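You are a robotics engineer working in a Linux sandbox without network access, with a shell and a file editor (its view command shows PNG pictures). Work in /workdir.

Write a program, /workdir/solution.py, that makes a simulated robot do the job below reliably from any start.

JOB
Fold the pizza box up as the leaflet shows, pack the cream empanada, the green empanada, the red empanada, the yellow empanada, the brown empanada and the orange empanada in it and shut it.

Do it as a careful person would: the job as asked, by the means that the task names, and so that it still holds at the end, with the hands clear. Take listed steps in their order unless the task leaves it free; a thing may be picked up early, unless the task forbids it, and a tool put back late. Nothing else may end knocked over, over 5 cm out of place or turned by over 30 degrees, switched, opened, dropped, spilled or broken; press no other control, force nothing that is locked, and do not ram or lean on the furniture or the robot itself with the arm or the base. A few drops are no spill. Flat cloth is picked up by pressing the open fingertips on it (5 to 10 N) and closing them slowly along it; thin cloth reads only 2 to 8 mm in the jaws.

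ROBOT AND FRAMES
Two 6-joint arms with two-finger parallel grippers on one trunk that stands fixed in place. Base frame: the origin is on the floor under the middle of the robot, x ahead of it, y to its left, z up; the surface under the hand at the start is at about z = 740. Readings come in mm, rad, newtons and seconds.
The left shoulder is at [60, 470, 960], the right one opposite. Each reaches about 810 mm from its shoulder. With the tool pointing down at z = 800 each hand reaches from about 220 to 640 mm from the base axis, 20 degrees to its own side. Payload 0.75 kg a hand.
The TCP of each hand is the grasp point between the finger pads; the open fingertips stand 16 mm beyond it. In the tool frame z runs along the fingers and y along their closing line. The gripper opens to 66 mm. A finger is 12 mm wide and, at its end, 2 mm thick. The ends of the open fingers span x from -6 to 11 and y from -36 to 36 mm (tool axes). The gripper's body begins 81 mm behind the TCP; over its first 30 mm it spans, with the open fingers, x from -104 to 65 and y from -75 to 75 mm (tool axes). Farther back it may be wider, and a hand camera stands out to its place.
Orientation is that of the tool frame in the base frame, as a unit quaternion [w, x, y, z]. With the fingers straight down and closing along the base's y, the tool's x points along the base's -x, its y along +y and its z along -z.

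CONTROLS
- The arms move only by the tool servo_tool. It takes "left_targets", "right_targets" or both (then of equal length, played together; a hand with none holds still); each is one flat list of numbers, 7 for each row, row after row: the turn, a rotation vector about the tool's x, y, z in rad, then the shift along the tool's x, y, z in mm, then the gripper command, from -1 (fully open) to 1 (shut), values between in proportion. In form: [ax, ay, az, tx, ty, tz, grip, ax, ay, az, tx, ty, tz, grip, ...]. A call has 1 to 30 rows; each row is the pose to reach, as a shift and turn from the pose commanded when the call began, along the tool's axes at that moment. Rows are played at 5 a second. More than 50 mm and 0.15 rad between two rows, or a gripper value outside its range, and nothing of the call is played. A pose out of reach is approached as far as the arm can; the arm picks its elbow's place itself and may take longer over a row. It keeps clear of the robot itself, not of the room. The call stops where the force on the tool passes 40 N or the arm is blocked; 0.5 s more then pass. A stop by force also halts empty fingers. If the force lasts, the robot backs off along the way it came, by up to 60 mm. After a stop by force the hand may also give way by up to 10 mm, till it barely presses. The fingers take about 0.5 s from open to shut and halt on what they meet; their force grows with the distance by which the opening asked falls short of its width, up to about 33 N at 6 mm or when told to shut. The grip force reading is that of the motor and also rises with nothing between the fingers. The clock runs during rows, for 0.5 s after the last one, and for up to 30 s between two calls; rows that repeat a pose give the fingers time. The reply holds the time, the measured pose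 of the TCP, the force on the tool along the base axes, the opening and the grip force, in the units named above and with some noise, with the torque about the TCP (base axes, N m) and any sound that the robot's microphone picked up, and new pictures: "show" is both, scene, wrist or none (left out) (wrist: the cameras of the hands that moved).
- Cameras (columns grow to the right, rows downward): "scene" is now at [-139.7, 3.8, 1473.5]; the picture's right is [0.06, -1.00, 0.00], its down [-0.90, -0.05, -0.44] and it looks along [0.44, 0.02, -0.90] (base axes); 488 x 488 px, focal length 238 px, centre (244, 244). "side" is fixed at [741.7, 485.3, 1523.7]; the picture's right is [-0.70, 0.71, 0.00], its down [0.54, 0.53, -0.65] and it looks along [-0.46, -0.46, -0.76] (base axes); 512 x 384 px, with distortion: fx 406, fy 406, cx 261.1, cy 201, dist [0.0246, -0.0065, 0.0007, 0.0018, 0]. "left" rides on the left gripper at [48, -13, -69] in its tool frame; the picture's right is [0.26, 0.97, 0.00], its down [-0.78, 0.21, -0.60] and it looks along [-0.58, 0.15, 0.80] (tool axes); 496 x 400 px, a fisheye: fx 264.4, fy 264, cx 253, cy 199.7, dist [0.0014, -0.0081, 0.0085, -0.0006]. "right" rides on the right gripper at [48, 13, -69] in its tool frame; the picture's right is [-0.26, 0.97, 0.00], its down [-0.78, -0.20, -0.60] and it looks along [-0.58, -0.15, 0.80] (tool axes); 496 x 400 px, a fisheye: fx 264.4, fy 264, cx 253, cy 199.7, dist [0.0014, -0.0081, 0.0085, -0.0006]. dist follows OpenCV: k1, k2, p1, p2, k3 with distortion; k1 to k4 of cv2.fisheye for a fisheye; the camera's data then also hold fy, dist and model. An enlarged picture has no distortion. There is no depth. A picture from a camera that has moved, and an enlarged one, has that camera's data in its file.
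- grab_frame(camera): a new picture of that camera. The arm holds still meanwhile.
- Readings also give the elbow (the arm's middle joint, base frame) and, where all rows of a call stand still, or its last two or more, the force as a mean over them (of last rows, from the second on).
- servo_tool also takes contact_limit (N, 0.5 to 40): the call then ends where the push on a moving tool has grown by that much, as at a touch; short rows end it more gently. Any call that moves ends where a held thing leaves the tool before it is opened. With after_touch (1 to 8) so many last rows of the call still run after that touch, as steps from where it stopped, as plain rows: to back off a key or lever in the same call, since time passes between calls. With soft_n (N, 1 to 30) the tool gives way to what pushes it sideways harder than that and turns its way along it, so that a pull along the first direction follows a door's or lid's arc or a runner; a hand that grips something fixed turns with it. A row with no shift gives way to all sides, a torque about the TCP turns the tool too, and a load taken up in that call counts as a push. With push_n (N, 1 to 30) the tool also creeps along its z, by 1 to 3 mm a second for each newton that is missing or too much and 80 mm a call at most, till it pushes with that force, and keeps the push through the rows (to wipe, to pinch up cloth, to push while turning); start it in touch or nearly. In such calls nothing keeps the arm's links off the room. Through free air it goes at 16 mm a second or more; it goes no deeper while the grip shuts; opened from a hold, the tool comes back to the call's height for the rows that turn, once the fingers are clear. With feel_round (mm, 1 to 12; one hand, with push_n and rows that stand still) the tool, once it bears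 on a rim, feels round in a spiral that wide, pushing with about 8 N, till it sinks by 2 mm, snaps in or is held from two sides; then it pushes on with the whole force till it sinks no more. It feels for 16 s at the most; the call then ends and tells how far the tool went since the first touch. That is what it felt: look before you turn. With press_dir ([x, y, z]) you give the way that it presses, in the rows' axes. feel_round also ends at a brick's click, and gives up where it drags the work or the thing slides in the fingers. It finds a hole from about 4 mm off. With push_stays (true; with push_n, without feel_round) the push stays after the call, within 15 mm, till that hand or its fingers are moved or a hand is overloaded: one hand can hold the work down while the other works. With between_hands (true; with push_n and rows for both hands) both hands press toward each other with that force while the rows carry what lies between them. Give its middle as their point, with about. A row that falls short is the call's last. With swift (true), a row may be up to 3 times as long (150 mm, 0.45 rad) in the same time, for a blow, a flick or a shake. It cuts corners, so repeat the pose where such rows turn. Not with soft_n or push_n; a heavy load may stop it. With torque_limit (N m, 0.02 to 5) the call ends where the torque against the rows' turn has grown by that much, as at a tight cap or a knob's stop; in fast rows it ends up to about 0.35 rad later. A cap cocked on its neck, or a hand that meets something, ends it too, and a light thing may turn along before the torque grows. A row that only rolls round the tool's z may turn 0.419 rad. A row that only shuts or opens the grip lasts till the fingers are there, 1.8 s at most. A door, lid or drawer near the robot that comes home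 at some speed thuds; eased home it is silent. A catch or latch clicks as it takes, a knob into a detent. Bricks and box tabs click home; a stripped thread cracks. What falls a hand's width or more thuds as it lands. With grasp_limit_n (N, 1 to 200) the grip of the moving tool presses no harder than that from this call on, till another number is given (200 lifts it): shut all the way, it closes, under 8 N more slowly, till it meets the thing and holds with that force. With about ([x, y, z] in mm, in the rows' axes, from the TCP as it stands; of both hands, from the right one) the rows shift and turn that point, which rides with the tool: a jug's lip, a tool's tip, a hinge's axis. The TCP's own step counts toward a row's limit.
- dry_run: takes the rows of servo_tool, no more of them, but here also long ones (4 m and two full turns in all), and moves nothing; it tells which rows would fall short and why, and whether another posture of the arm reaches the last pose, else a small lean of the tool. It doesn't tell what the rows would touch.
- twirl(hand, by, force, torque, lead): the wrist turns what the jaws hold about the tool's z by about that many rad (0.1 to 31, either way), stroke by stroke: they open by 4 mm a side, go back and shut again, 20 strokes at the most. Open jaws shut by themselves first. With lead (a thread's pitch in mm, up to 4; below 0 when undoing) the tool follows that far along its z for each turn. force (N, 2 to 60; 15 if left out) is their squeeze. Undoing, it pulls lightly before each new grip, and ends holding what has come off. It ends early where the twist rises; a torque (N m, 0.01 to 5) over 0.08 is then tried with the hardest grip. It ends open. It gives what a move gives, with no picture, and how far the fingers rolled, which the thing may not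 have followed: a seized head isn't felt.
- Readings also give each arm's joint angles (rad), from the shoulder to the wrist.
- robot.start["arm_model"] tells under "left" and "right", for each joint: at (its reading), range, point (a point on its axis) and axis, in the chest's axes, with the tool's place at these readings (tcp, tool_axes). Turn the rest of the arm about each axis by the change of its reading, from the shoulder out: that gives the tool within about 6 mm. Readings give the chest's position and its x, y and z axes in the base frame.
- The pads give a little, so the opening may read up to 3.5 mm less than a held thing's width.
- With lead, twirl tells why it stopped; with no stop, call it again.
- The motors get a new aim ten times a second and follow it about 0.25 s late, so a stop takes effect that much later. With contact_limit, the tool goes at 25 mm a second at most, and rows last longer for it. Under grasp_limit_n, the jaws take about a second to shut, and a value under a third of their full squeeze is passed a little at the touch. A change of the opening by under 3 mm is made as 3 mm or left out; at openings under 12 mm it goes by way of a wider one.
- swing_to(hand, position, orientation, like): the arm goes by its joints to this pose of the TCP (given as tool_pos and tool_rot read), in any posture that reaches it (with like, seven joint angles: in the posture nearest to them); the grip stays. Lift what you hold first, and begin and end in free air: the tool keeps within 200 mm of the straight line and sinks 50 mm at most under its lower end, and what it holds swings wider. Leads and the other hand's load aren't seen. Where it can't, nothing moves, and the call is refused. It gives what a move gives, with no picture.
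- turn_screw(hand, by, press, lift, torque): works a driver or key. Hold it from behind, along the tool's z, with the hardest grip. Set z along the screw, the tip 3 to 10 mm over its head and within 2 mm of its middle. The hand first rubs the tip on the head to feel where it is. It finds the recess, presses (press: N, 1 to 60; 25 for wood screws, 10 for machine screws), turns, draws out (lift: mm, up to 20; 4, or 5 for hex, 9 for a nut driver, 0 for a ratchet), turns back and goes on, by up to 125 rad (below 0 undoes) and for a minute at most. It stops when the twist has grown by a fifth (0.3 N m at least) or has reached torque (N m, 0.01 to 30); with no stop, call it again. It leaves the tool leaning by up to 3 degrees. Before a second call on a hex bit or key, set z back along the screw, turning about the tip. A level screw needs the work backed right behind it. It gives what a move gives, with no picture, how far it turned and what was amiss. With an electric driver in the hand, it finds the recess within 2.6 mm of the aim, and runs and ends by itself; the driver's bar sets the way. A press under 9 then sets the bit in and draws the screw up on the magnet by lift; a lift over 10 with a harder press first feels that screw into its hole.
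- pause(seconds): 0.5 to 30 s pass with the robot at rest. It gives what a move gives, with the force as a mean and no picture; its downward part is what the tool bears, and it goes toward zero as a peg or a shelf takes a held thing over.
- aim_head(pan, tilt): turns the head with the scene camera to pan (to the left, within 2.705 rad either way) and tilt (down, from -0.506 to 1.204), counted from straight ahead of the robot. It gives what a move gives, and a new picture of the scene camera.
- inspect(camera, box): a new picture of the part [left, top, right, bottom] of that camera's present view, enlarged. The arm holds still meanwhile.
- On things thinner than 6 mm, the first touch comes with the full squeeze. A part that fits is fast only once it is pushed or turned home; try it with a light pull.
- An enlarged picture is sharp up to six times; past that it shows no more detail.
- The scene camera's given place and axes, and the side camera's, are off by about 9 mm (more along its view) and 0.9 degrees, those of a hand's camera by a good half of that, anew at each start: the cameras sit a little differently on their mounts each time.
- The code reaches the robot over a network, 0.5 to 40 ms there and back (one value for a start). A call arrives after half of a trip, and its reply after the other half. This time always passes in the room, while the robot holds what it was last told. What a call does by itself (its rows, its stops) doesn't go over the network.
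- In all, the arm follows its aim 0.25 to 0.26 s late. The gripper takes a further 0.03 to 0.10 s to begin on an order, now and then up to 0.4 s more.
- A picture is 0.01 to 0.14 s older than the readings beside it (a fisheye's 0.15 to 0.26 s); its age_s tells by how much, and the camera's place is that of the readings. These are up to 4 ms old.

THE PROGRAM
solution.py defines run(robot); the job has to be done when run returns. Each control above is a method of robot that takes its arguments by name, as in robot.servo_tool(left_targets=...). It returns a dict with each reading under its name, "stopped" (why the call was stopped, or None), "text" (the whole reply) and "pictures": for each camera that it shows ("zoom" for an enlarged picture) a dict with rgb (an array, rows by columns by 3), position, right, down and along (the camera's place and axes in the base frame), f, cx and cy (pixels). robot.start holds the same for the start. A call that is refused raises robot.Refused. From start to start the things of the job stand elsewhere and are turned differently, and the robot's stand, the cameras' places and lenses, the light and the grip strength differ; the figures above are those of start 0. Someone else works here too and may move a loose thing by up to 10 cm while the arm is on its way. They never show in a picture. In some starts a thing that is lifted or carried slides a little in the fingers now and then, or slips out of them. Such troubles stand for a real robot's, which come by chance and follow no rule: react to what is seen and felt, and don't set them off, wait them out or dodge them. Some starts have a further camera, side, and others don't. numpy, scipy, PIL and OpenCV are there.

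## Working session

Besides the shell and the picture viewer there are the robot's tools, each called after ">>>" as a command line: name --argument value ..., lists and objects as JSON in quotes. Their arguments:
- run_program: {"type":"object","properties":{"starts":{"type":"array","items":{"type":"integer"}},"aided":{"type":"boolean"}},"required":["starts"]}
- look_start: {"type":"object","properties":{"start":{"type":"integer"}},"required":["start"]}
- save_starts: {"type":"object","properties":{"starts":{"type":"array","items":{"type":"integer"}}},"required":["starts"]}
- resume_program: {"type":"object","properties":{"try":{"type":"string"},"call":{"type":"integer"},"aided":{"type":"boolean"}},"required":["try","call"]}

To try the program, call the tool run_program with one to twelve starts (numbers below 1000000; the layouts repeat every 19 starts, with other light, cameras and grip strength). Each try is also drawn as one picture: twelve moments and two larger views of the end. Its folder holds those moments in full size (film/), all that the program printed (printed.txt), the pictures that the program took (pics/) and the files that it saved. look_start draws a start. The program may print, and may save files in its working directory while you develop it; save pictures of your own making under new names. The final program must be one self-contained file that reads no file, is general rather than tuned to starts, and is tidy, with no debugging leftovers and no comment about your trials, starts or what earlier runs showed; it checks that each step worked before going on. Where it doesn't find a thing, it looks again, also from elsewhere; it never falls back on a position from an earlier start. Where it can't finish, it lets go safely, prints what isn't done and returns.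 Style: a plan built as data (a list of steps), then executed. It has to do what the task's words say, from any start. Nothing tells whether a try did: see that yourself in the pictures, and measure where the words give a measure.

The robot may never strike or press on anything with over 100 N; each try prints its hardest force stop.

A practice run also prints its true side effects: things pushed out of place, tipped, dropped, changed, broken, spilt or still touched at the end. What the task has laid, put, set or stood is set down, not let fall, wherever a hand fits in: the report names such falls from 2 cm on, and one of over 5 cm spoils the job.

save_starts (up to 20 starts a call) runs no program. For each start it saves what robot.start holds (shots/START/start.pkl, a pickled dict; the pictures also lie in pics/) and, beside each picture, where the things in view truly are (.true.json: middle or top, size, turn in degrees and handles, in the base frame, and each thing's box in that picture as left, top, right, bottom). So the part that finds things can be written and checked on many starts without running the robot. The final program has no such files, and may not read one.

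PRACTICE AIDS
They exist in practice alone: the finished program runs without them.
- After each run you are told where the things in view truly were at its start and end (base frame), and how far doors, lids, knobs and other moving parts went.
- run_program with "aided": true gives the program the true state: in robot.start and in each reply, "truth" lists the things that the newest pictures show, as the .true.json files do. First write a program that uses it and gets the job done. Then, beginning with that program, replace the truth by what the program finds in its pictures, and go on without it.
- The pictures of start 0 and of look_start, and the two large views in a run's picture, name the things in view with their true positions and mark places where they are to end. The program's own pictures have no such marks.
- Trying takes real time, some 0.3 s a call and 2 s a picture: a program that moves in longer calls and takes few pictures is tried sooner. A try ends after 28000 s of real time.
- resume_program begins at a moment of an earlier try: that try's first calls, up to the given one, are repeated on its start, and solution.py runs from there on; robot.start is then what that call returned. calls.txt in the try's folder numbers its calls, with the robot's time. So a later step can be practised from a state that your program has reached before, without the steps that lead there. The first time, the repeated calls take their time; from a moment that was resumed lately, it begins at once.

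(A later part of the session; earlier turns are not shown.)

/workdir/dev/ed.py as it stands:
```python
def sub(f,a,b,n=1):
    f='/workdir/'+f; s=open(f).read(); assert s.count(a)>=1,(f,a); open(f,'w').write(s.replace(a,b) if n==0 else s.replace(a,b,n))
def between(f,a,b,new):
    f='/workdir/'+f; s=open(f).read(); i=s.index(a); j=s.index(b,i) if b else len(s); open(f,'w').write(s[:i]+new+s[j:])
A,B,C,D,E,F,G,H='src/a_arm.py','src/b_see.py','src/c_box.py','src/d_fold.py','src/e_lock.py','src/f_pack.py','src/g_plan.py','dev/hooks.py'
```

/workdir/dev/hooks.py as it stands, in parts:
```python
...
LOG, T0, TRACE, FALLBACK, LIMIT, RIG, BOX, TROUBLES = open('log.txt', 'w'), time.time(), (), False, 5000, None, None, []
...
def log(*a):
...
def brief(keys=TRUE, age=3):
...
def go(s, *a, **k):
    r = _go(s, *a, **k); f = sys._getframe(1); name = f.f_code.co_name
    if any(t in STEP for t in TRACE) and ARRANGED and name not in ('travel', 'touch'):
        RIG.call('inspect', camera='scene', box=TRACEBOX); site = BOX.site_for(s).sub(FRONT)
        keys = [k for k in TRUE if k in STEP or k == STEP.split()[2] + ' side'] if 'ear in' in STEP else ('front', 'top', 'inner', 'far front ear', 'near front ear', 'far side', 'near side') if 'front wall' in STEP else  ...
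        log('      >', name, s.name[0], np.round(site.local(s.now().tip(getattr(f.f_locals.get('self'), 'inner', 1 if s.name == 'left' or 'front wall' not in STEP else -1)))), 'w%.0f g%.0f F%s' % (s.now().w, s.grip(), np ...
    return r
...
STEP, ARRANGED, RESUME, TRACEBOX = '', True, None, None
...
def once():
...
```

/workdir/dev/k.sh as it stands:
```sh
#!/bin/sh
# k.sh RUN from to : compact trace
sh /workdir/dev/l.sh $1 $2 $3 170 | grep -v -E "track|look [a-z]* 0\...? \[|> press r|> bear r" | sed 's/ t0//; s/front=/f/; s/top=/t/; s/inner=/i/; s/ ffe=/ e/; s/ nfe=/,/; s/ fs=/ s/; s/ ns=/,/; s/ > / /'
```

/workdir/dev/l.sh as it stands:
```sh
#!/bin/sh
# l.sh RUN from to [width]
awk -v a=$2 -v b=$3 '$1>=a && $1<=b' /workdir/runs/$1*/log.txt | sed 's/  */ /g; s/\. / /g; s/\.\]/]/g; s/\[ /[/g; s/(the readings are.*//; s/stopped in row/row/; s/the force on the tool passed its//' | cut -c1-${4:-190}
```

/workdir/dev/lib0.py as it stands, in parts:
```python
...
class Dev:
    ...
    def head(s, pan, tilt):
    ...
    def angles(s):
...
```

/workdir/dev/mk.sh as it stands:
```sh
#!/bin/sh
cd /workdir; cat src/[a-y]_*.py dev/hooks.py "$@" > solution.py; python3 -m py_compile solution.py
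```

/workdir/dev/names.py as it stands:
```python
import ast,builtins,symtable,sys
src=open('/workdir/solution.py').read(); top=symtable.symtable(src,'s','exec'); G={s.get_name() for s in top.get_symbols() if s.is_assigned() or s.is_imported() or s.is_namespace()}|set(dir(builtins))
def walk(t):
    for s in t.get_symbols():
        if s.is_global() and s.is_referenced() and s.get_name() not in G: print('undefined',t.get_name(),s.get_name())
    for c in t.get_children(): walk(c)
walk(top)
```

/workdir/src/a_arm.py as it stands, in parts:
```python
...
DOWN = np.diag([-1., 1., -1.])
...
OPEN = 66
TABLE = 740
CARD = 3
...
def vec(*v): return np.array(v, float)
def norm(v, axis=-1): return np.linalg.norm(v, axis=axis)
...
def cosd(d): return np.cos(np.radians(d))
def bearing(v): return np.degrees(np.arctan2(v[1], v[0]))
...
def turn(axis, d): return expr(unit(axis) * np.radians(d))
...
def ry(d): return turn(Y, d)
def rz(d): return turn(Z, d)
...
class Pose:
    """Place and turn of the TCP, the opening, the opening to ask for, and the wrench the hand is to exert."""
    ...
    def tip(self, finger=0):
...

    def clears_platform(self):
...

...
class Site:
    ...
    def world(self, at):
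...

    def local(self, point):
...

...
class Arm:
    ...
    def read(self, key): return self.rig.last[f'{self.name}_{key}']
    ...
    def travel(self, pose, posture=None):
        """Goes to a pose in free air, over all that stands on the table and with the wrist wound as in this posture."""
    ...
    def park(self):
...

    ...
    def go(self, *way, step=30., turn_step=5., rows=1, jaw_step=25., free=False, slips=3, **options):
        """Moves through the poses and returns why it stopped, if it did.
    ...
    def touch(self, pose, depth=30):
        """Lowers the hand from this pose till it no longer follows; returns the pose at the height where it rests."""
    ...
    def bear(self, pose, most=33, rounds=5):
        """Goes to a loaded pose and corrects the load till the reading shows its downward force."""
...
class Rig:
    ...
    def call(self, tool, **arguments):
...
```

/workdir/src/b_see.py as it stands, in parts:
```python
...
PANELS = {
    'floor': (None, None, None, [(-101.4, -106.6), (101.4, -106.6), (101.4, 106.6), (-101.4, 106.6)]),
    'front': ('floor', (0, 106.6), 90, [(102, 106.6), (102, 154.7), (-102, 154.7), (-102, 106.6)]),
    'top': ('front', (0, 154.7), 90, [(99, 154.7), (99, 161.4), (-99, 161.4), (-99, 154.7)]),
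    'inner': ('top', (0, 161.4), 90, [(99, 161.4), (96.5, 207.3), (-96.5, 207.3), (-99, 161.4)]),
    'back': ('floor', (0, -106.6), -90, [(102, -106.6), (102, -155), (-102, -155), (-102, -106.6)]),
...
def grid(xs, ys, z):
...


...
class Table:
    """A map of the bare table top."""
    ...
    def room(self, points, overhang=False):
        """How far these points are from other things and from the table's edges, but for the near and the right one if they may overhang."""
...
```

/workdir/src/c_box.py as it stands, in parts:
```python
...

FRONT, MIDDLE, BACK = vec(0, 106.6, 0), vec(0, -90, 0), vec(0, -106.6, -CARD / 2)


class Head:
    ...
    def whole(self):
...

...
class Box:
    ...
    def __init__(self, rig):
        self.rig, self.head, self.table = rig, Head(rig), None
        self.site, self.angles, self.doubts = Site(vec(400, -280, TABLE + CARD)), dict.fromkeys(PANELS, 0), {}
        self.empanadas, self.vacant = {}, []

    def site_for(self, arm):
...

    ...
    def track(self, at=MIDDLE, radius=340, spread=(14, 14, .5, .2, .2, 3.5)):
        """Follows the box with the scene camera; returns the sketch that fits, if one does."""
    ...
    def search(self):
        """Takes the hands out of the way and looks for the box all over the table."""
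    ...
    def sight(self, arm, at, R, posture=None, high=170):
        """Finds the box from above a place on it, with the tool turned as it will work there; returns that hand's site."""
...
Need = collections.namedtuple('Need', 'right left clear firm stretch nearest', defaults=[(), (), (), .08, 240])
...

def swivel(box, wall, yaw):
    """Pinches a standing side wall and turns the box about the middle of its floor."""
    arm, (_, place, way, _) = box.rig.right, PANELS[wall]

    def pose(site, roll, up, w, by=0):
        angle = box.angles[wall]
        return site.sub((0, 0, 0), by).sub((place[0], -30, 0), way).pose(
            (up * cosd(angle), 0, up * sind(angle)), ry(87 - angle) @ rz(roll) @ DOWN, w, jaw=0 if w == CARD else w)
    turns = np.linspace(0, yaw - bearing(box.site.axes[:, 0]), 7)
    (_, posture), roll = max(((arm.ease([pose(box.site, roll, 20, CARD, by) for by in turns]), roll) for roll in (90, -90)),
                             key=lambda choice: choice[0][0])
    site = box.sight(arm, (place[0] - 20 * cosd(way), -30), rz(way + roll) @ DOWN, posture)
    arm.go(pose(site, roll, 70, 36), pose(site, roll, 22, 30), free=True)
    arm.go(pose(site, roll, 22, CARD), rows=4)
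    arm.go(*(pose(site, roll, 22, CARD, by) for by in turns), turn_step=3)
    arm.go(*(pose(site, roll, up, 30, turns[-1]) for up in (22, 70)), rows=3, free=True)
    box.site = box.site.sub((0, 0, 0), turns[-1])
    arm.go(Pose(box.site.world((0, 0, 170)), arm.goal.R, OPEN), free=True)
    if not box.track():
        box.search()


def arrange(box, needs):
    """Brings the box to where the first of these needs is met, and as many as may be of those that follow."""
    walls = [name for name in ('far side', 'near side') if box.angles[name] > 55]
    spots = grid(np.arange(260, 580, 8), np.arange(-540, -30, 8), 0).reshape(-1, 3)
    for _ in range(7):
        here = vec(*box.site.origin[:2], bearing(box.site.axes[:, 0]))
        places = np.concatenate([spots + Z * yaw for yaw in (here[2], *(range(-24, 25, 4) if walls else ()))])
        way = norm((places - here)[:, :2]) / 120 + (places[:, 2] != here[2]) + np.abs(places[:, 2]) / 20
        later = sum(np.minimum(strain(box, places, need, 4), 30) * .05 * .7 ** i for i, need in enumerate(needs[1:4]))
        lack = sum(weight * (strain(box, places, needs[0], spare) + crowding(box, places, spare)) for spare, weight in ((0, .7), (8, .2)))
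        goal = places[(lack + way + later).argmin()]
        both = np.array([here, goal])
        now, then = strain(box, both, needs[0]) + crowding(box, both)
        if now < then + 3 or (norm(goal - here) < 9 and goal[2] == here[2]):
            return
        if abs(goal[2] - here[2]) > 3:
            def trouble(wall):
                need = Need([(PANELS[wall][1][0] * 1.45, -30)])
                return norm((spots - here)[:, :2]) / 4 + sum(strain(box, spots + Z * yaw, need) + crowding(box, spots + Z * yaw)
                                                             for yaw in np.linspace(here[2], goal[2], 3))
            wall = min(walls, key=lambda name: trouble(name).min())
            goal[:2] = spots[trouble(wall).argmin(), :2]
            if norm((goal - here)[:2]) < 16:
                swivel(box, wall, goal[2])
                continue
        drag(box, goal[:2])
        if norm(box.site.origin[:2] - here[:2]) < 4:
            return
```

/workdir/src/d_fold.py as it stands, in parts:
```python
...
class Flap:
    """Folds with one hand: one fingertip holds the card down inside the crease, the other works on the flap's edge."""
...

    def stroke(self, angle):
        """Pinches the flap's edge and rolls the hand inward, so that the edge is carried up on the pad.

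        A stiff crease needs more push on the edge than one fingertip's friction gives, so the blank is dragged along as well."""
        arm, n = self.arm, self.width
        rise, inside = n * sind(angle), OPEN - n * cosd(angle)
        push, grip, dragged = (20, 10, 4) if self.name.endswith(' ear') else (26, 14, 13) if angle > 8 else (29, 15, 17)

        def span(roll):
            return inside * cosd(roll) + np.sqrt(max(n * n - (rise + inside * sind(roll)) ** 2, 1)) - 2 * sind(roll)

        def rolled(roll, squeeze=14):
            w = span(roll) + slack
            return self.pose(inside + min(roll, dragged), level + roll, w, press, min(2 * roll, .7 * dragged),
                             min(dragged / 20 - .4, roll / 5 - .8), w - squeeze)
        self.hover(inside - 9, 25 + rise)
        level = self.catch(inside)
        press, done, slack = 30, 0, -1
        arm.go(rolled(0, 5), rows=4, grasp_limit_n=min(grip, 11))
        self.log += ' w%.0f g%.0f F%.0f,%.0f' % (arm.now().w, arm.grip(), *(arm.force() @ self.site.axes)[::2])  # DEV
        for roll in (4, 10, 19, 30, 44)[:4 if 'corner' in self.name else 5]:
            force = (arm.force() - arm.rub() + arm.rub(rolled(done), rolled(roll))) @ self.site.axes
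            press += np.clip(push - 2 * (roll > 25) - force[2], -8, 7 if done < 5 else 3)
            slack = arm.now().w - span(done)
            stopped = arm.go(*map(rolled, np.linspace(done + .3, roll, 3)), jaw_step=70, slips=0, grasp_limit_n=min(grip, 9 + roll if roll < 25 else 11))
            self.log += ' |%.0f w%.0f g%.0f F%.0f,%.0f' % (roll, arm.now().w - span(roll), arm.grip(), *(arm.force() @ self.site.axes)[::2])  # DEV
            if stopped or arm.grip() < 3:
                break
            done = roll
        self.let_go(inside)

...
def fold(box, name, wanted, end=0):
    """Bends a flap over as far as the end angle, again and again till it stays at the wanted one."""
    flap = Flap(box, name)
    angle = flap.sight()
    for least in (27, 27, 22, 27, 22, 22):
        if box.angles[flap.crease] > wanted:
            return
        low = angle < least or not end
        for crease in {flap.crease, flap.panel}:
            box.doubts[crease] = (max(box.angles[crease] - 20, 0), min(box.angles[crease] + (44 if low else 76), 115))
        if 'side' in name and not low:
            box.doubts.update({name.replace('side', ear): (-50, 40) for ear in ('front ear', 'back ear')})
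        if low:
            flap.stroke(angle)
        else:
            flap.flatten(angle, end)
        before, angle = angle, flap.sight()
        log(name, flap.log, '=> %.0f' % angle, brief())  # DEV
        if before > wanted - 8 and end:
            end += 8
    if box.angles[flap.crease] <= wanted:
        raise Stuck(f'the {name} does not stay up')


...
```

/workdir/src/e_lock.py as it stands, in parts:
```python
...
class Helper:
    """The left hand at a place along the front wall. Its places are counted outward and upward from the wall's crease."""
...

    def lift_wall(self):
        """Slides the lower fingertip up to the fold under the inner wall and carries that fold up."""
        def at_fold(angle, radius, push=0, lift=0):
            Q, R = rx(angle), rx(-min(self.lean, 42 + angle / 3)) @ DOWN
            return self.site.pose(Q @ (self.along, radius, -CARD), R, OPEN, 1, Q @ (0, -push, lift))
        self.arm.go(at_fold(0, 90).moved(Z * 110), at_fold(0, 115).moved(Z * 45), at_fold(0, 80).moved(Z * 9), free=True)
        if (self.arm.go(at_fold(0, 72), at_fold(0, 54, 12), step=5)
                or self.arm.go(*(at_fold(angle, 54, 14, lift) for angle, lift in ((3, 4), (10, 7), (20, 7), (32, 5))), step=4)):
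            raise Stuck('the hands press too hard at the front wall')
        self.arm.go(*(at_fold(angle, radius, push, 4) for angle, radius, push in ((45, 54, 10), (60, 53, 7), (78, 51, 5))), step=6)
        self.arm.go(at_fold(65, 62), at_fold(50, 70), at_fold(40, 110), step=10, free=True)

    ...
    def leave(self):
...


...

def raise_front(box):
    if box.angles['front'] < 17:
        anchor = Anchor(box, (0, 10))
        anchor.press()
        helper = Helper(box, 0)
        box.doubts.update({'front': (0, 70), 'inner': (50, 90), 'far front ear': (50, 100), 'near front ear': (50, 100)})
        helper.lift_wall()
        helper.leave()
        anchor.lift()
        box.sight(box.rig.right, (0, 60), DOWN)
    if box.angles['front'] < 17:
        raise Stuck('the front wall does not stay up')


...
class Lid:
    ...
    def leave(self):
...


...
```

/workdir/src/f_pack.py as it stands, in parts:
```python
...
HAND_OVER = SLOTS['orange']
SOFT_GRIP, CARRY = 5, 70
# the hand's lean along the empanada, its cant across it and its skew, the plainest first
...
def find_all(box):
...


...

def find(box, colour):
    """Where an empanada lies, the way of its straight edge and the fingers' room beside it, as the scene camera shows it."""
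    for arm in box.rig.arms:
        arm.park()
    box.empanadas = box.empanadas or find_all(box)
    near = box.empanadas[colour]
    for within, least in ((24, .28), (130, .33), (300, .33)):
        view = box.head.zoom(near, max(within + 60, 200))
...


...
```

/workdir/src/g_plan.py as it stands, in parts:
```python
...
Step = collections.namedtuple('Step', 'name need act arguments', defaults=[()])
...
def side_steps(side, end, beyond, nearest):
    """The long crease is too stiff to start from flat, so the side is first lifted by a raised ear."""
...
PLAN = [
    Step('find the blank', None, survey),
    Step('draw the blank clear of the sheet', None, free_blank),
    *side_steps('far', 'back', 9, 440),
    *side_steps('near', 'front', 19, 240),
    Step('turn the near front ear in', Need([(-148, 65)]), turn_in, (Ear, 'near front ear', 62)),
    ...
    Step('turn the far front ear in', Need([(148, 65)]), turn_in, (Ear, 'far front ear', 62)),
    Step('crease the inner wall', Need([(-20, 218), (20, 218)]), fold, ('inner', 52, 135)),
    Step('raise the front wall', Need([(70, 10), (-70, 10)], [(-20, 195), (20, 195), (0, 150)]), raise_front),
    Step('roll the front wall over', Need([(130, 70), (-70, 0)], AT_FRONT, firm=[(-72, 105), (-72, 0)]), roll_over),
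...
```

```bash
cd /workdir; cat > tmp/e.py <<'EOF'
exec(open('dev/ed.py').read())
sub(D,"def stroke(self, angle):","def stroke(self, angle, effort):")
sub(D,"""        push, grip, dragged = (20, 10, 4) if self.name.endswith(' ear') else (26, 14, 13) if angle > 8 else (29, 15, 17)
""","""        usual = (20, 10, 4) if self.name.endswith(' ear') else (26, 14, 13) if angle > 8 else (29, 15, 17)
        push, grip, dragged = usual + effort * vec(1, 3, 1)
""")
sub(D,"grasp_limit_n=min(grip, 9 + roll if roll < 25 else 11))","grasp_limit_n=float(min(grip, 9 + roll + effort if roll < 25 else 11 + effort * (44 - roll) / 3.5)))")
sub(D,"            flap.stroke(angle)\n","            flap.stroke(angle, box.effort)\n")
sub(C,"        self.empanadas, self.vacant = {}, []","        self.empanadas, self.vacant, self.effort = {}, [], 0")
EOF
python3 tmp/e.py; cat > dev/x1.py <<'EOF'
RESUME=('140_start73',504)
def trial(box):
    flap=Flap(box,'inner'); angle=flap.sight()
    for effort in (1,1,2,2,3,3):
        box.doubts['inner']=(0,50); flap.stroke(angle,effort); angle=flap.sight(); log('inner',effort,flap.log,'=> %.0f'%angle,brief(('inner','top')))
        if angle>8: break
def setup(robot): PLAN[:]=[Step('try it now',None,trial)]
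EOF
sh dev/mk.sh dev/x1.py; ls runs/140_start73/state_50*
```

```text
runs/140_start73/state_504.pkl
```

>>> resume_program --try "140_start73" --call 504 --aided true

```text
start 73: the program ran to its end; ended at 954 s after 152 calls; force stops 5, the hardest at 50 N; side effects: none; picture: runs/141_start73/film.png
truly, at the start (base frame, mm): pizza box middle [378.0, -296.0, 741.0], turned 151.0 degrees; empanada middle [421.0, 47.0, 754.0], turned 6.0 degrees; pizza box inside top [377.0, -298.0, 743.0], turned 151.0 degrees; empanada middle [323.0, 44.0, 754.0], turned -4.0 degrees; empanada middle [419.0, 125.0, 754.0], turned -1.0 degrees; empanada middle [320.0, 122.0, 754.0], turned 9.0 degrees; empanada middle [416.0, 203.0, 754.0], turned 7.0 degrees; empanada middle [318.0, 200.0, 754.0], turned -2.0 degrees; baking sheet middle [370.0, 122.0, 744.0], turned 2.0 degrees; pizza box front wall middle [441.0, -182.0, 741.0], turned to -0.0 degrees (shut 90.0, open 0.0); pizza box right front ear middle [332.0, -120.0, 741.0], turned to -0.0 degrees (shut 90.0, open 0.0); pizza box wall top middle [454.0, -158.0, 741.0], turned to 0.0 degrees (shut 90.0, open 0.0); pizza box inner wall middle [467.0, -134.0, 741.0], turned to 0.0 degrees (shut 90.0, open 0.0); pizza box right side middle [268.0, -236.0, 741.0], turned to 0.0 degrees (shut 90.0, open 0.0); pizza box left front ear middle [552.0, -241.0, 741.0], turned to -0.0 degrees (shut 90.0, open 0.0); pizza box left side middle [488.0, -357.0, 741.0], turned to 0.0 degrees (shut 90.0, open 0.0)
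truly, at the end (base frame, mm): pizza box middle [410.0, -550.0, 742.0], turned 173.0 degrees; empanada middle [421.0, 47.0, 754.0], turned 6.0 degrees; pizza box inside top [410.0, -552.0, 743.0], turned 173.0 degrees; empanada middle [323.0, 44.0, 754.0], turned -4.0 degrees; empanada middle [419.0, 125.0, 754.0], turned -1.0 degrees; empanada middle [320.0, 122.0, 754.0], turned 9.0 degrees; empanada middle [416.0, 203.0, 754.0], turned 7.0 degrees; empanada middle [318.0, 200.0, 754.0], turned -2.0 degrees; pizza box right back ear middle [320.0, -646.0, 768.0], turned to 85.4 degrees (shut 90.0, open 0.0); pizza box right side middle [306.0, -538.0, 766.0], turned to 83.5 degrees (shut 90.0, open 0.0); pizza box back wall middle [394.0, -680.0, 742.0], turned to 0.0 degrees (shut 90.0, open 0.0); pizza box left back ear middle [477.0, -675.0, 769.0], turned to 63.2 degrees (shut 90.0, open 0.0); pizza box right front ear middle [347.0, -428.0, 768.0], turned to 67.2 degrees (shut 90.0, open 0.0); pizza box right lid wing middle [264.0, -794.0, 742.0], turned to 0.1 degrees (shut 90.0, open 0.0); pizza box left side middle [515.0, -563.0, 765.0], turned to 80.7 degrees (shut 90.0, open 0.0); pizza box lid middle [379.0, -805.0, 741.0], turned to -0.0 degrees (shut 90.0, open 0.0)
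truly, parts that move: pizza box front wall turns from 90 (shut) to 0 (open) degrees: -0 at the start, -4.9 to 2.3 on the way, -0 at the end; pizza box right front ear turns from 90 (shut) to 0 (open) degrees: -0 at the start, -69.4 to 134.3 on the way, 67.2 at the end; pizza box wall top turns from 90 (shut) to 0 (open) degrees: 0 at the start, -0.2 to 6.3 on the way, 0.8 at the end; pizza box inner wall turns from 90 (shut) to 0 (open) degrees: 0 at the start, -0.4 to 6.5 on the way, 0.9 at the end; pizza box right side turns from 90 (shut) to 0 (open) degrees: 0 at the start, -0.1 to 158 on the way, 83.5 at the end; pizza box left front ear turns from 90 (shut) to 0 (open) degrees: -0 at the start, -15.5 to 140 on the way, 70.4 at the end; pizza box left side turns from 90 (shut) to 0 (open) degrees: 0 at the start, 0 to 141.8 on the way, 80.7 at the end; pizza box back wall turns from 90 (shut) to 0 (open) degrees: -0 at the start, -4.8 to 8.4 on the way, 0 at the end
0 troubles
```

```bash
cd /workdir; grep -E "^[0-9]+ inner|!" runs/141_*/log.txt | cut -c1-200
```

```text
526    ! stopped in row 3 (right hand): the force on the tool passed its limit at 42 N (the readings are from after the stop); the commanded pose is now the me
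532 inner 1 c -1.5:1.05 w65 g10 F2,23 |4 w-1 g12 F12,27 |10 w-2 g15 F15,32 |19 w2 g0 F-0,7 => 1 [412 -564 -6 t0]
556 inner 1 c -1.5:1.10 w64 g11 F-1,26 |4 w-2 g12 F11,28 |10 w-3 g15 F15,32 |19 w-20 g0 F9,26 => 2 [407 -556 -5 t0]
581 inner 2 c -1.5:1.10 w65 g13 F2,19 |4 w-1 g16 F12,26 |10 w-4 g19 F14,32 |19 w-21 g0 F10,31 => 0 [405 -575 -6 t0]
605 inner 2 c -1.5:0.64 w64 g10 F2,19 |4 w-2 g16 F12,29 |10 w-5 g19 F14,31 |19 w-22 g0 F11,26 => 1 [405 -568 -7 t0]
629 inner 3 c -1.5:1.03 w65 g13 F-1,22 |4 w-1 g16 F9,31 |10 w-4 g21 F14,32 |19 w-21 g0 F10,32 => 1 [405 -552 -7 t0]
647    ! stopped in row 3 (right hand): the force on the tool passed its limit at 44 N (the readings are from after the stop); the commanded pose is now the me
653 inner 3 c -1.5:1.09 w65 g10 F2,22 |4 w-1 g16 F12,25 |10 w1 g0 F-1,1 => 2 [410 -550 -7 t0]
```

```bash
cd /workdir; cat > tmp/e.py <<'EOF'
exec(open('dev/ed.py').read())
sub(D,"def stroke(self, angle, effort):","def stroke(self, angle):")
sub(D,"""        usual = (20, 10, 4) if""","""        push, grip, dragged = (20, 10, 4) if""")
sub(D,"""        push, grip, dragged = usual + effort * vec(1, 3, 1)
""","")
sub(D,"grasp_limit_n=float(min(grip, 9 + roll + effort if roll < 25 else 11 + effort * (44 - roll) / 3.5)))","grasp_limit_n=min(grip, 9 + roll if roll < 25 else 11))")
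sub(C,"        self.empanadas, self.vacant, self.effort = {}, [], 0","        self.empanadas, self.vacant = {}, []")
between(C,"def swivel(box, wall, yaw):","def arrange(",'''class Handle:
    """The right hand pinches a standing side wall, to turn the whole box about an axis as far as the end angle."""

    def __init__(self, box, walls, pivot, axis, end):
        self.box, self.arm, self.site, self.pivot, self.axis, choices = box, box.rig.right, box.site, pivot, axis, []
        for self.wall, self.roll in itertools.product(walls, (90, -90)):
            poses = [self.pose(20, CARD, by) for by in np.linspace(0, end, 7)]
            ease, posture = self.arm.ease(poses)
            choices.append((ease - (not poses[0].clears_platform()), self.wall, self.roll, posture))
        _, self.wall, self.roll, posture = max(choices, key=first)
        _, (x, _), way, _ = PANELS[self.wall]
        self.site = box.sight(self.arm, (x - 20 * cosd(way), -30), rz(way + self.roll) @ DOWN, posture)

    def pose(self, up, w, by=0):
        (_, (x, _), way, _), angle, Q = PANELS[self.wall], self.box.angles[self.wall], turn(self.axis, by)
        at = vec(x, -30, 0) + rz(way) @ ry(-angle) @ X * up
        return self.site.pose(self.pivot + Q @ (at - self.pivot), Q @ rz(way) @ ry(87 - angle) @ rz(self.roll) @ DOWN, w,
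                              jaw=0 if w == CARD else w)

    def take(self):
        self.arm.go(self.pose(70, 36), self.pose(22, 30), free=True)
        self.arm.go(self.pose(22, CARD), rows=4)

    def swing(self, start, end):
        return self.arm.go(*(self.pose(22, CARD, by) for by in np.linspace(start, end, 7)), turn_step=3)

    def let_go(self, by):
        self.arm.go(*(self.pose(up, 30, by) for up in (22, 70)), rows=3, free=True)
        self.arm.go(Pose(self.box.site.world((0, 0, 170)), self.arm.goal.R, OPEN), free=True)


def swivel(box, wall, yaw):
    by = yaw - bearing(box.site.axes[:, 0])
    handle = Handle(box, [wall], 0 * Z, Z, by)
    handle.take()
    handle.swing(0, by)
    handle.let_go(by)
    box.site = box.site.sub((0, 0, 0), by)
    if not box.track():
        box.search()


''')
sub(E,'''    def lift_wall(self):''','''    def hold_down(self):
        """The lower fingertip bears on the flat inner wall, just beyond its crease."""
        self.arm.go(self.pose(63, 60, OPEN), self.pose(63, 16, OPEN), free=True)
        self.arm.bear(self.arm.touch(self.pose(63 + .6 * (63 - self.tip()[1]), 8, OPEN, press=30)))

    def lift_wall(self):''')
sub(E,'''def raise_front(box):''','''def tip_forward(box):
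    """Starts the inner wall's crease: the left hand holds that wall down, the right swings the tray up by a side."""
    if box.angles['inner'] < 8:
        helper = Helper(box, 0)
        helper.hold_down()
        handle = Handle(box, SIDES, vec(0, 161, 0), -X, 48)
        box.doubts.update(inner=(0, 50))
        handle.take()
        handle.swing(0, 48)
        box.rig.call('pause', seconds=2)
        handle.swing(48, 20)
        helper.leave()
        handle.swing(20, 0)
        handle.let_go(0)
    box.rig.left.park()
    fold(box, 'inner', 8)


def raise_front(box):''')
sub(C,"walls = [name for name in ('far side', 'near side') if","walls = [name for name in SIDES if")
sub(C,"vec(0, -106.6, -CARD / 2)\n","vec(0, -106.6, -CARD / 2)\nSIDES = 'far side', 'near side'\n")
sub(G,"""    Step('crease the inner wall', Need([(-20, 218), (20, 218)]), fold, ('inner', 52, 135)),
""","""    Step('crease the inner wall', Need([(-20, 218), (20, 218), (140, -30)], [(-20, 205), (20, 205), (0, 170)]), tip_forward),
    Step('fold the inner wall up', Need([(-20, 218), (20, 218)]), fold, ('inner', 52, 135)),
""")
sub(G,"""    *side_steps('far'""","""    Step('make room beside the sheet', None, nudge_sheet),
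    *side_steps('far'""")
sub(F,'''def find(box, colour):''','''def nudge_sheet(box):
    """If the sheet keeps the box at the end of the left arm's reach, the right hand pushes it a little way by its rim."""
    arm = box.rig.right
    if box.table.room(grid((330, 380, 430), [-135], 0)).min() > 0:
        return
    box.empanadas = box.empanadas or find_all(box)
    home = np.mean(list(box.empanadas.values()), 0)
    rim = next(at for at in vec(*home[:2], TABLE) - np.outer(range(0, 400, 3), Y) if box.table.room(at[None]) > 0)
    site = box.site_for(arm).sub(box.site.local(rim), -bearing(box.site.axes[:, 0]))
    moved, push = 0, -8
    for _ in range(3):
        moved = norm(np.mean(list(find_all(box).values()), 0) - home)
        log('nudge', rim, push, moved)  # DEV
        if moved < NUDGE - 9:
            push += NUDGE - moved
            arm.travel(site.pose((0, -16, 110), DOWN, 0))
            arm.go(site.pose((0, -16, 25), DOWN, 0), free=True)
            z = site.local(arm.touch(site.pose((0, -16, 10), DOWN, 0)).tip())[2]
            arm.go(*(site.pose((0, v, z), DOWN, 0, force=(0, 4, -3)) for v in (-16, push)), site.pose((0, push - 8, z + 20), DOWN, 0), step=4)
            arm.park()
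    box.empanadas, box.table = {}, Table(box.head.whole(), box.site.origin)


def find(box, colour):''')
sub(F,"SOFT_GRIP, CARRY = 5, 70","SOFT_GRIP, CARRY, NUDGE = 5, 70, 38")
sub(H,"""if 'front wall' in STEP else ('top', 'back'""","""if 'front wall' in STEP or 'inner' in STEP else ('top', 'back'""")
EOF
python3 tmp/e.py; cat > dev/x1.py <<'EOF'
RESUME=('140_start73',504); TRACE=('crease the inner',)
def setup(robot): between('crease the inner','raise the front'); once()
EOF
sh dev/mk.sh dev/x1.py; python3 dev/names.py
```

```text
(no output)
```

>>> resume_program --try "140_start73" --call 504 --aided true

```text
start 73: the program ran to its end; ended at 884 s after 95 calls; force stops 0; side effects: pz box inner is still touched; picture: runs/142_start73/film.png
truly, at the start (base frame, mm): pizza box middle [378.0, -296.0, 741.0], turned 151.0 degrees; empanada middle [421.0, 47.0, 754.0], turned 6.0 degrees; pizza box inside top [377.0, -298.0, 743.0], turned 151.0 degrees; empanada middle [323.0, 44.0, 754.0], turned -4.0 degrees; empanada middle [419.0, 125.0, 754.0], turned -1.0 degrees; empanada middle [320.0, 122.0, 754.0], turned 9.0 degrees; empanada middle [416.0, 203.0, 754.0], turned 7.0 degrees; empanada middle [318.0, 200.0, 754.0], turned -2.0 degrees; baking sheet middle [370.0, 122.0, 744.0], turned 2.0 degrees; pizza box front wall middle [441.0, -182.0, 741.0], turned to -0.0 degrees (shut 90.0, open 0.0); pizza box right front ear middle [332.0, -120.0, 741.0], turned to -0.0 degrees (shut 90.0, open 0.0); pizza box wall top middle [454.0, -158.0, 741.0], turned to 0.0 degrees (shut 90.0, open 0.0); pizza box inner wall middle [467.0, -134.0, 741.0], turned to 0.0 degrees (shut 90.0, open 0.0); pizza box right side middle [268.0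, -236.0, 741.0], turned to 0.0 degrees (shut 90.0, open 0.0); pizza box left front ear middle [552.0, -241.0, 741.0], turned to -0.0 degrees (shut 90.0, open 0.0); pizza box left side middle [488.0, -357.0, 741.0], turned to 0.0 degrees (shut 90.0, open 0.0)
truly, at the end (base frame, mm): pizza box middle [333.0, 292.0, 911.0], turned -178.0 degrees; empanada middle [421.0, 47.0, 754.0], turned 6.0 degrees; pizza box inside top [333.0, 290.0, 912.0], turned -178.0 degrees; empanada middle [323.0, 44.0, 754.0], turned -4.0 degrees; empanada middle [419.0, 125.0, 754.0], turned -1.0 degrees; empanada middle [320.0, 122.0, 754.0], turned 9.0 degrees; pizza box wall top middle [327.0, 424.0, 998.0], turned to 3.8 degrees (shut 90.0, open 0.0); pizza box inner wall middle [326.0, 440.0, 1020.0], turned to 16.3 degrees (shut 90.0, open 0.0); pizza box front wall middle [328.0, 402.0, 982.0], turned to 4.4 degrees (shut 90.0, open 0.0); pizza box left front ear middle [406.0, 376.0, 995.0], turned to 70.2 degrees (shut 90.0, open 0.0); pizza box right front ear middle [251.0, 373.0, 993.0], turned to 67.2 degrees (shut 90.0, open 0.0); pizza box left side middle [437.0, 283.0, 934.0], turned to 83.1 degrees (shut 90.0, open 0.0); pizza box right side middle [229.0, 276.0, 930.0], turned to 83.5 degrees (shut 90.0, open 0.0); pizza box right back ear middle [259.0, 186.0, 877.0], turned to 85.5 degrees (shut 90.0, open 0.0); pizza box back wall middle [338.0, 180.0, 844.0], turned to 5.0 degrees (shut 90.0, open 0.0); pizza box left back ear middle [425.0, 176.0, 869.0], turned to 37.7 degrees (shut 90.0, open 0.0)
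truly, parts that move: pizza box front wall turns from 90 (shut) to 0 (open) degrees: -0 at the start, -5.2 to 5.8 on the way, 4.4 at the end; pizza box right front ear turns from 90 (shut) to 0 (open) degrees: -0 at the start, -0 to 67.6 on the way, 67.2 at the end; pizza box wall top turns from 90 (shut) to 0 (open) degrees: 0 at the start, -4.7 to 14.3 on the way, 3.8 at the end; pizza box inner wall turns from 90 (shut) to 0 (open) degrees: 0 at the start, 0 to 30.6 on the way, 16.3 at the end; pizza box right side turns from 90 (shut) to 0 (open) degrees: 0 at the start, 0 to 83.5 on the way, 83.5 at the end; pizza box left front ear turns from 90 (shut) to 0 (open) degrees: -0 at the start, -0 to 71.1 on the way, 70.2 at the end; pizza box left side turns from 90 (shut) to 0 (open) degrees: 0 at the start, 0 to 83.1 on the way, 83.1 at the end; pizza box left back ear turns from 90 (shut) to 0 (open) degrees: 63.7 at the start, -0.8 to 63.7 on the way, 37.7 at the end
Stopped, because the box is not to be seen. Not done: crease the inner wall; fold the inne
4 troubles
```

```bash
cd /workdir; sh dev/k.sh 142 0 9999 | cut -c1-150
```

```text
504 STEP crease the inner wall sim 746 real 0 [407 -539 -11] s77,85 e71,67 fbe=68 nbe=77
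528 arranged [310.8 -296.9 4.4] strain 0.0 crowd 0.0
535 hold_down l [0 58 26] w66 g0 F[-2 5 2] [318 -298 4] e71,68 s79,84 
540 bear l [-1 67 1] w63 g0 F[2 -6 13] [317 -295 4] e71,68 s79,84 
542 bear l [-1 67 1] w62 g0 F[4 -9 24] [318 -295 4] e71,68 s79,84 
544 bear l [-1 67 1] w61 g0 F[2 -5 27] [318 -294 4] e71,68 s79,84 
546 bear l [-1 68 1] w61 g0 F[1 -2 33] [318 -294 4] e71,68 s79,84 
553 take r [123 -136 21] w30 g0 F[2 0 2] [318 -294 4] e71,68 s79,84' 
555 take r [108 -137 19] w2 g27 F[1 -0 1] [318 -294 4] e71,68 s80,84' 
557 swing r [108 -65 154] w2 g27 F[-8 -7 -1] [314 -241 4 t50] f6 t14 i30 e70,67 s80,84' 
560 swing r [106 -121 83] w2 g27 F[2 2 -1] [317 -285 4 t22] f6 t2 i14 e70,67 s79,84' 
562 leave l [-19 159 131] w60 g0 F[12 -34 -9] [294 -195 5 t17] f-5 t-4 i4 e70,67 s80,84' 
563 ! row 4 (right hand): the arm was blocked; the commanded pose is now the measured one
564 swing r [90 -57 88] w2 g27 F[-2 -0 -0] [293 -192 5 t17] f-4 t-5 i4 e70,67 s81,84' STOP
566 let_go r [128 -135 62] w30 g0 F[-2 1 -2] [299 -191 6 t15] f-3 t-4 i4 e70,67 s81',84' 
568 let_go r [23 -99 148] w66 g0 F[4 1 -1] [293 -193 5 t14] t-4 i5 e70,67 s81',84' 
575 look right 0.16 WEAK [8.5 -5.7 4.4] [0.1 4.4 -1.1]
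575 TROUBLE the box is not where it was
575 STEP crease the inner wall 1 sim 834 real 143 [333 292 2 t32] s83,84 f4 t4 i16 e70,67 fbe=38 nbe=86
584 TROUBLE the box is not to be seen
584 STEP crease the inner wall 2 sim 838 real 185 [333 292 2 t32] s83,84 f4 t4 i16 e70,67 fbe=38 nbe=86
591 TROUBLE the box is not to be seen
591 STEP crease the inner wall 3 sim 838 real 220 [333 292 2 t32] s83,84 f4 t4 i16 e70,67 fbe=38 nbe=86
598 TROUBLE the box is not to be seen
598 Stopped, because the box is not to be seen Not done: crease the inner wall; fold the inner wall up; raise the front wall; the end now.
599 END sim 838 real 258 [333 292 2 t32] s83,84 f4 t4 i16 e70,67 fbe=38' nbe=86
```

```bash
cd /workdir; ls; ls src dev; wc src/*; ls runs | tail -20
```

```text
__pycache__
dev
old
pics
runs
shots
solution.py
src
start0
tmp
dev:
cal.py
core.py
e1.py
e10.py
e11.py
e12.py
e13.py
e2.py
e3.py
e4.py
e5.py
e6.py
e7.py
e8.py
e9.py
ed.py
fit.py
fitlib.py
fits.py
fits2.py
hooks.py
j.sh
k.sh
kin.py
l.sh
lib0.py
m.py
maps.py
mk.sh
names.py
off.py
off2.py
ov.py
p1.py
p2.py
p3.py
p4.py
p5.py
p6.py
p7.py
plansim.py
prim.py
rec.py
refit.py
s.py
s1.py
see.py
t.py
t1.py
t10.py
t11.py
t12.py
t13.py
t14.py
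t15.py
t2.py
t3.py
t4.py
t5.py
t6.py
t7.py
t8.py
t9.py
top.py
u1.py
u2.py
u3.py
w1.py
x0.py
x1.py

src:
a_arm.py
b_see.py
c_box.py
d_fold.py
e_lock.py
f_pack.py
g_plan.py
  345  2097 16790 src/a_arm.py
  279  2161 16125 src/b_see.py
  292  1927 15319 src/c_box.py
  298  1910 15039 src/d_fold.py
  430  2437 20236 src/e_lock.py
  165  1175  8956 src/f_pack.py
   82   554  4324 src/g_plan.py
 1891 12261 96789 total
138_start48
138_start51
138_start52
138_start54
139_start43
139_start47
139_start49
139_start50
139_start53
139_start55
139_start56
139_start57
139_start61
139_start64
139_start65
139_start73
140_start65
140_start73
141_start73
142_start73
```

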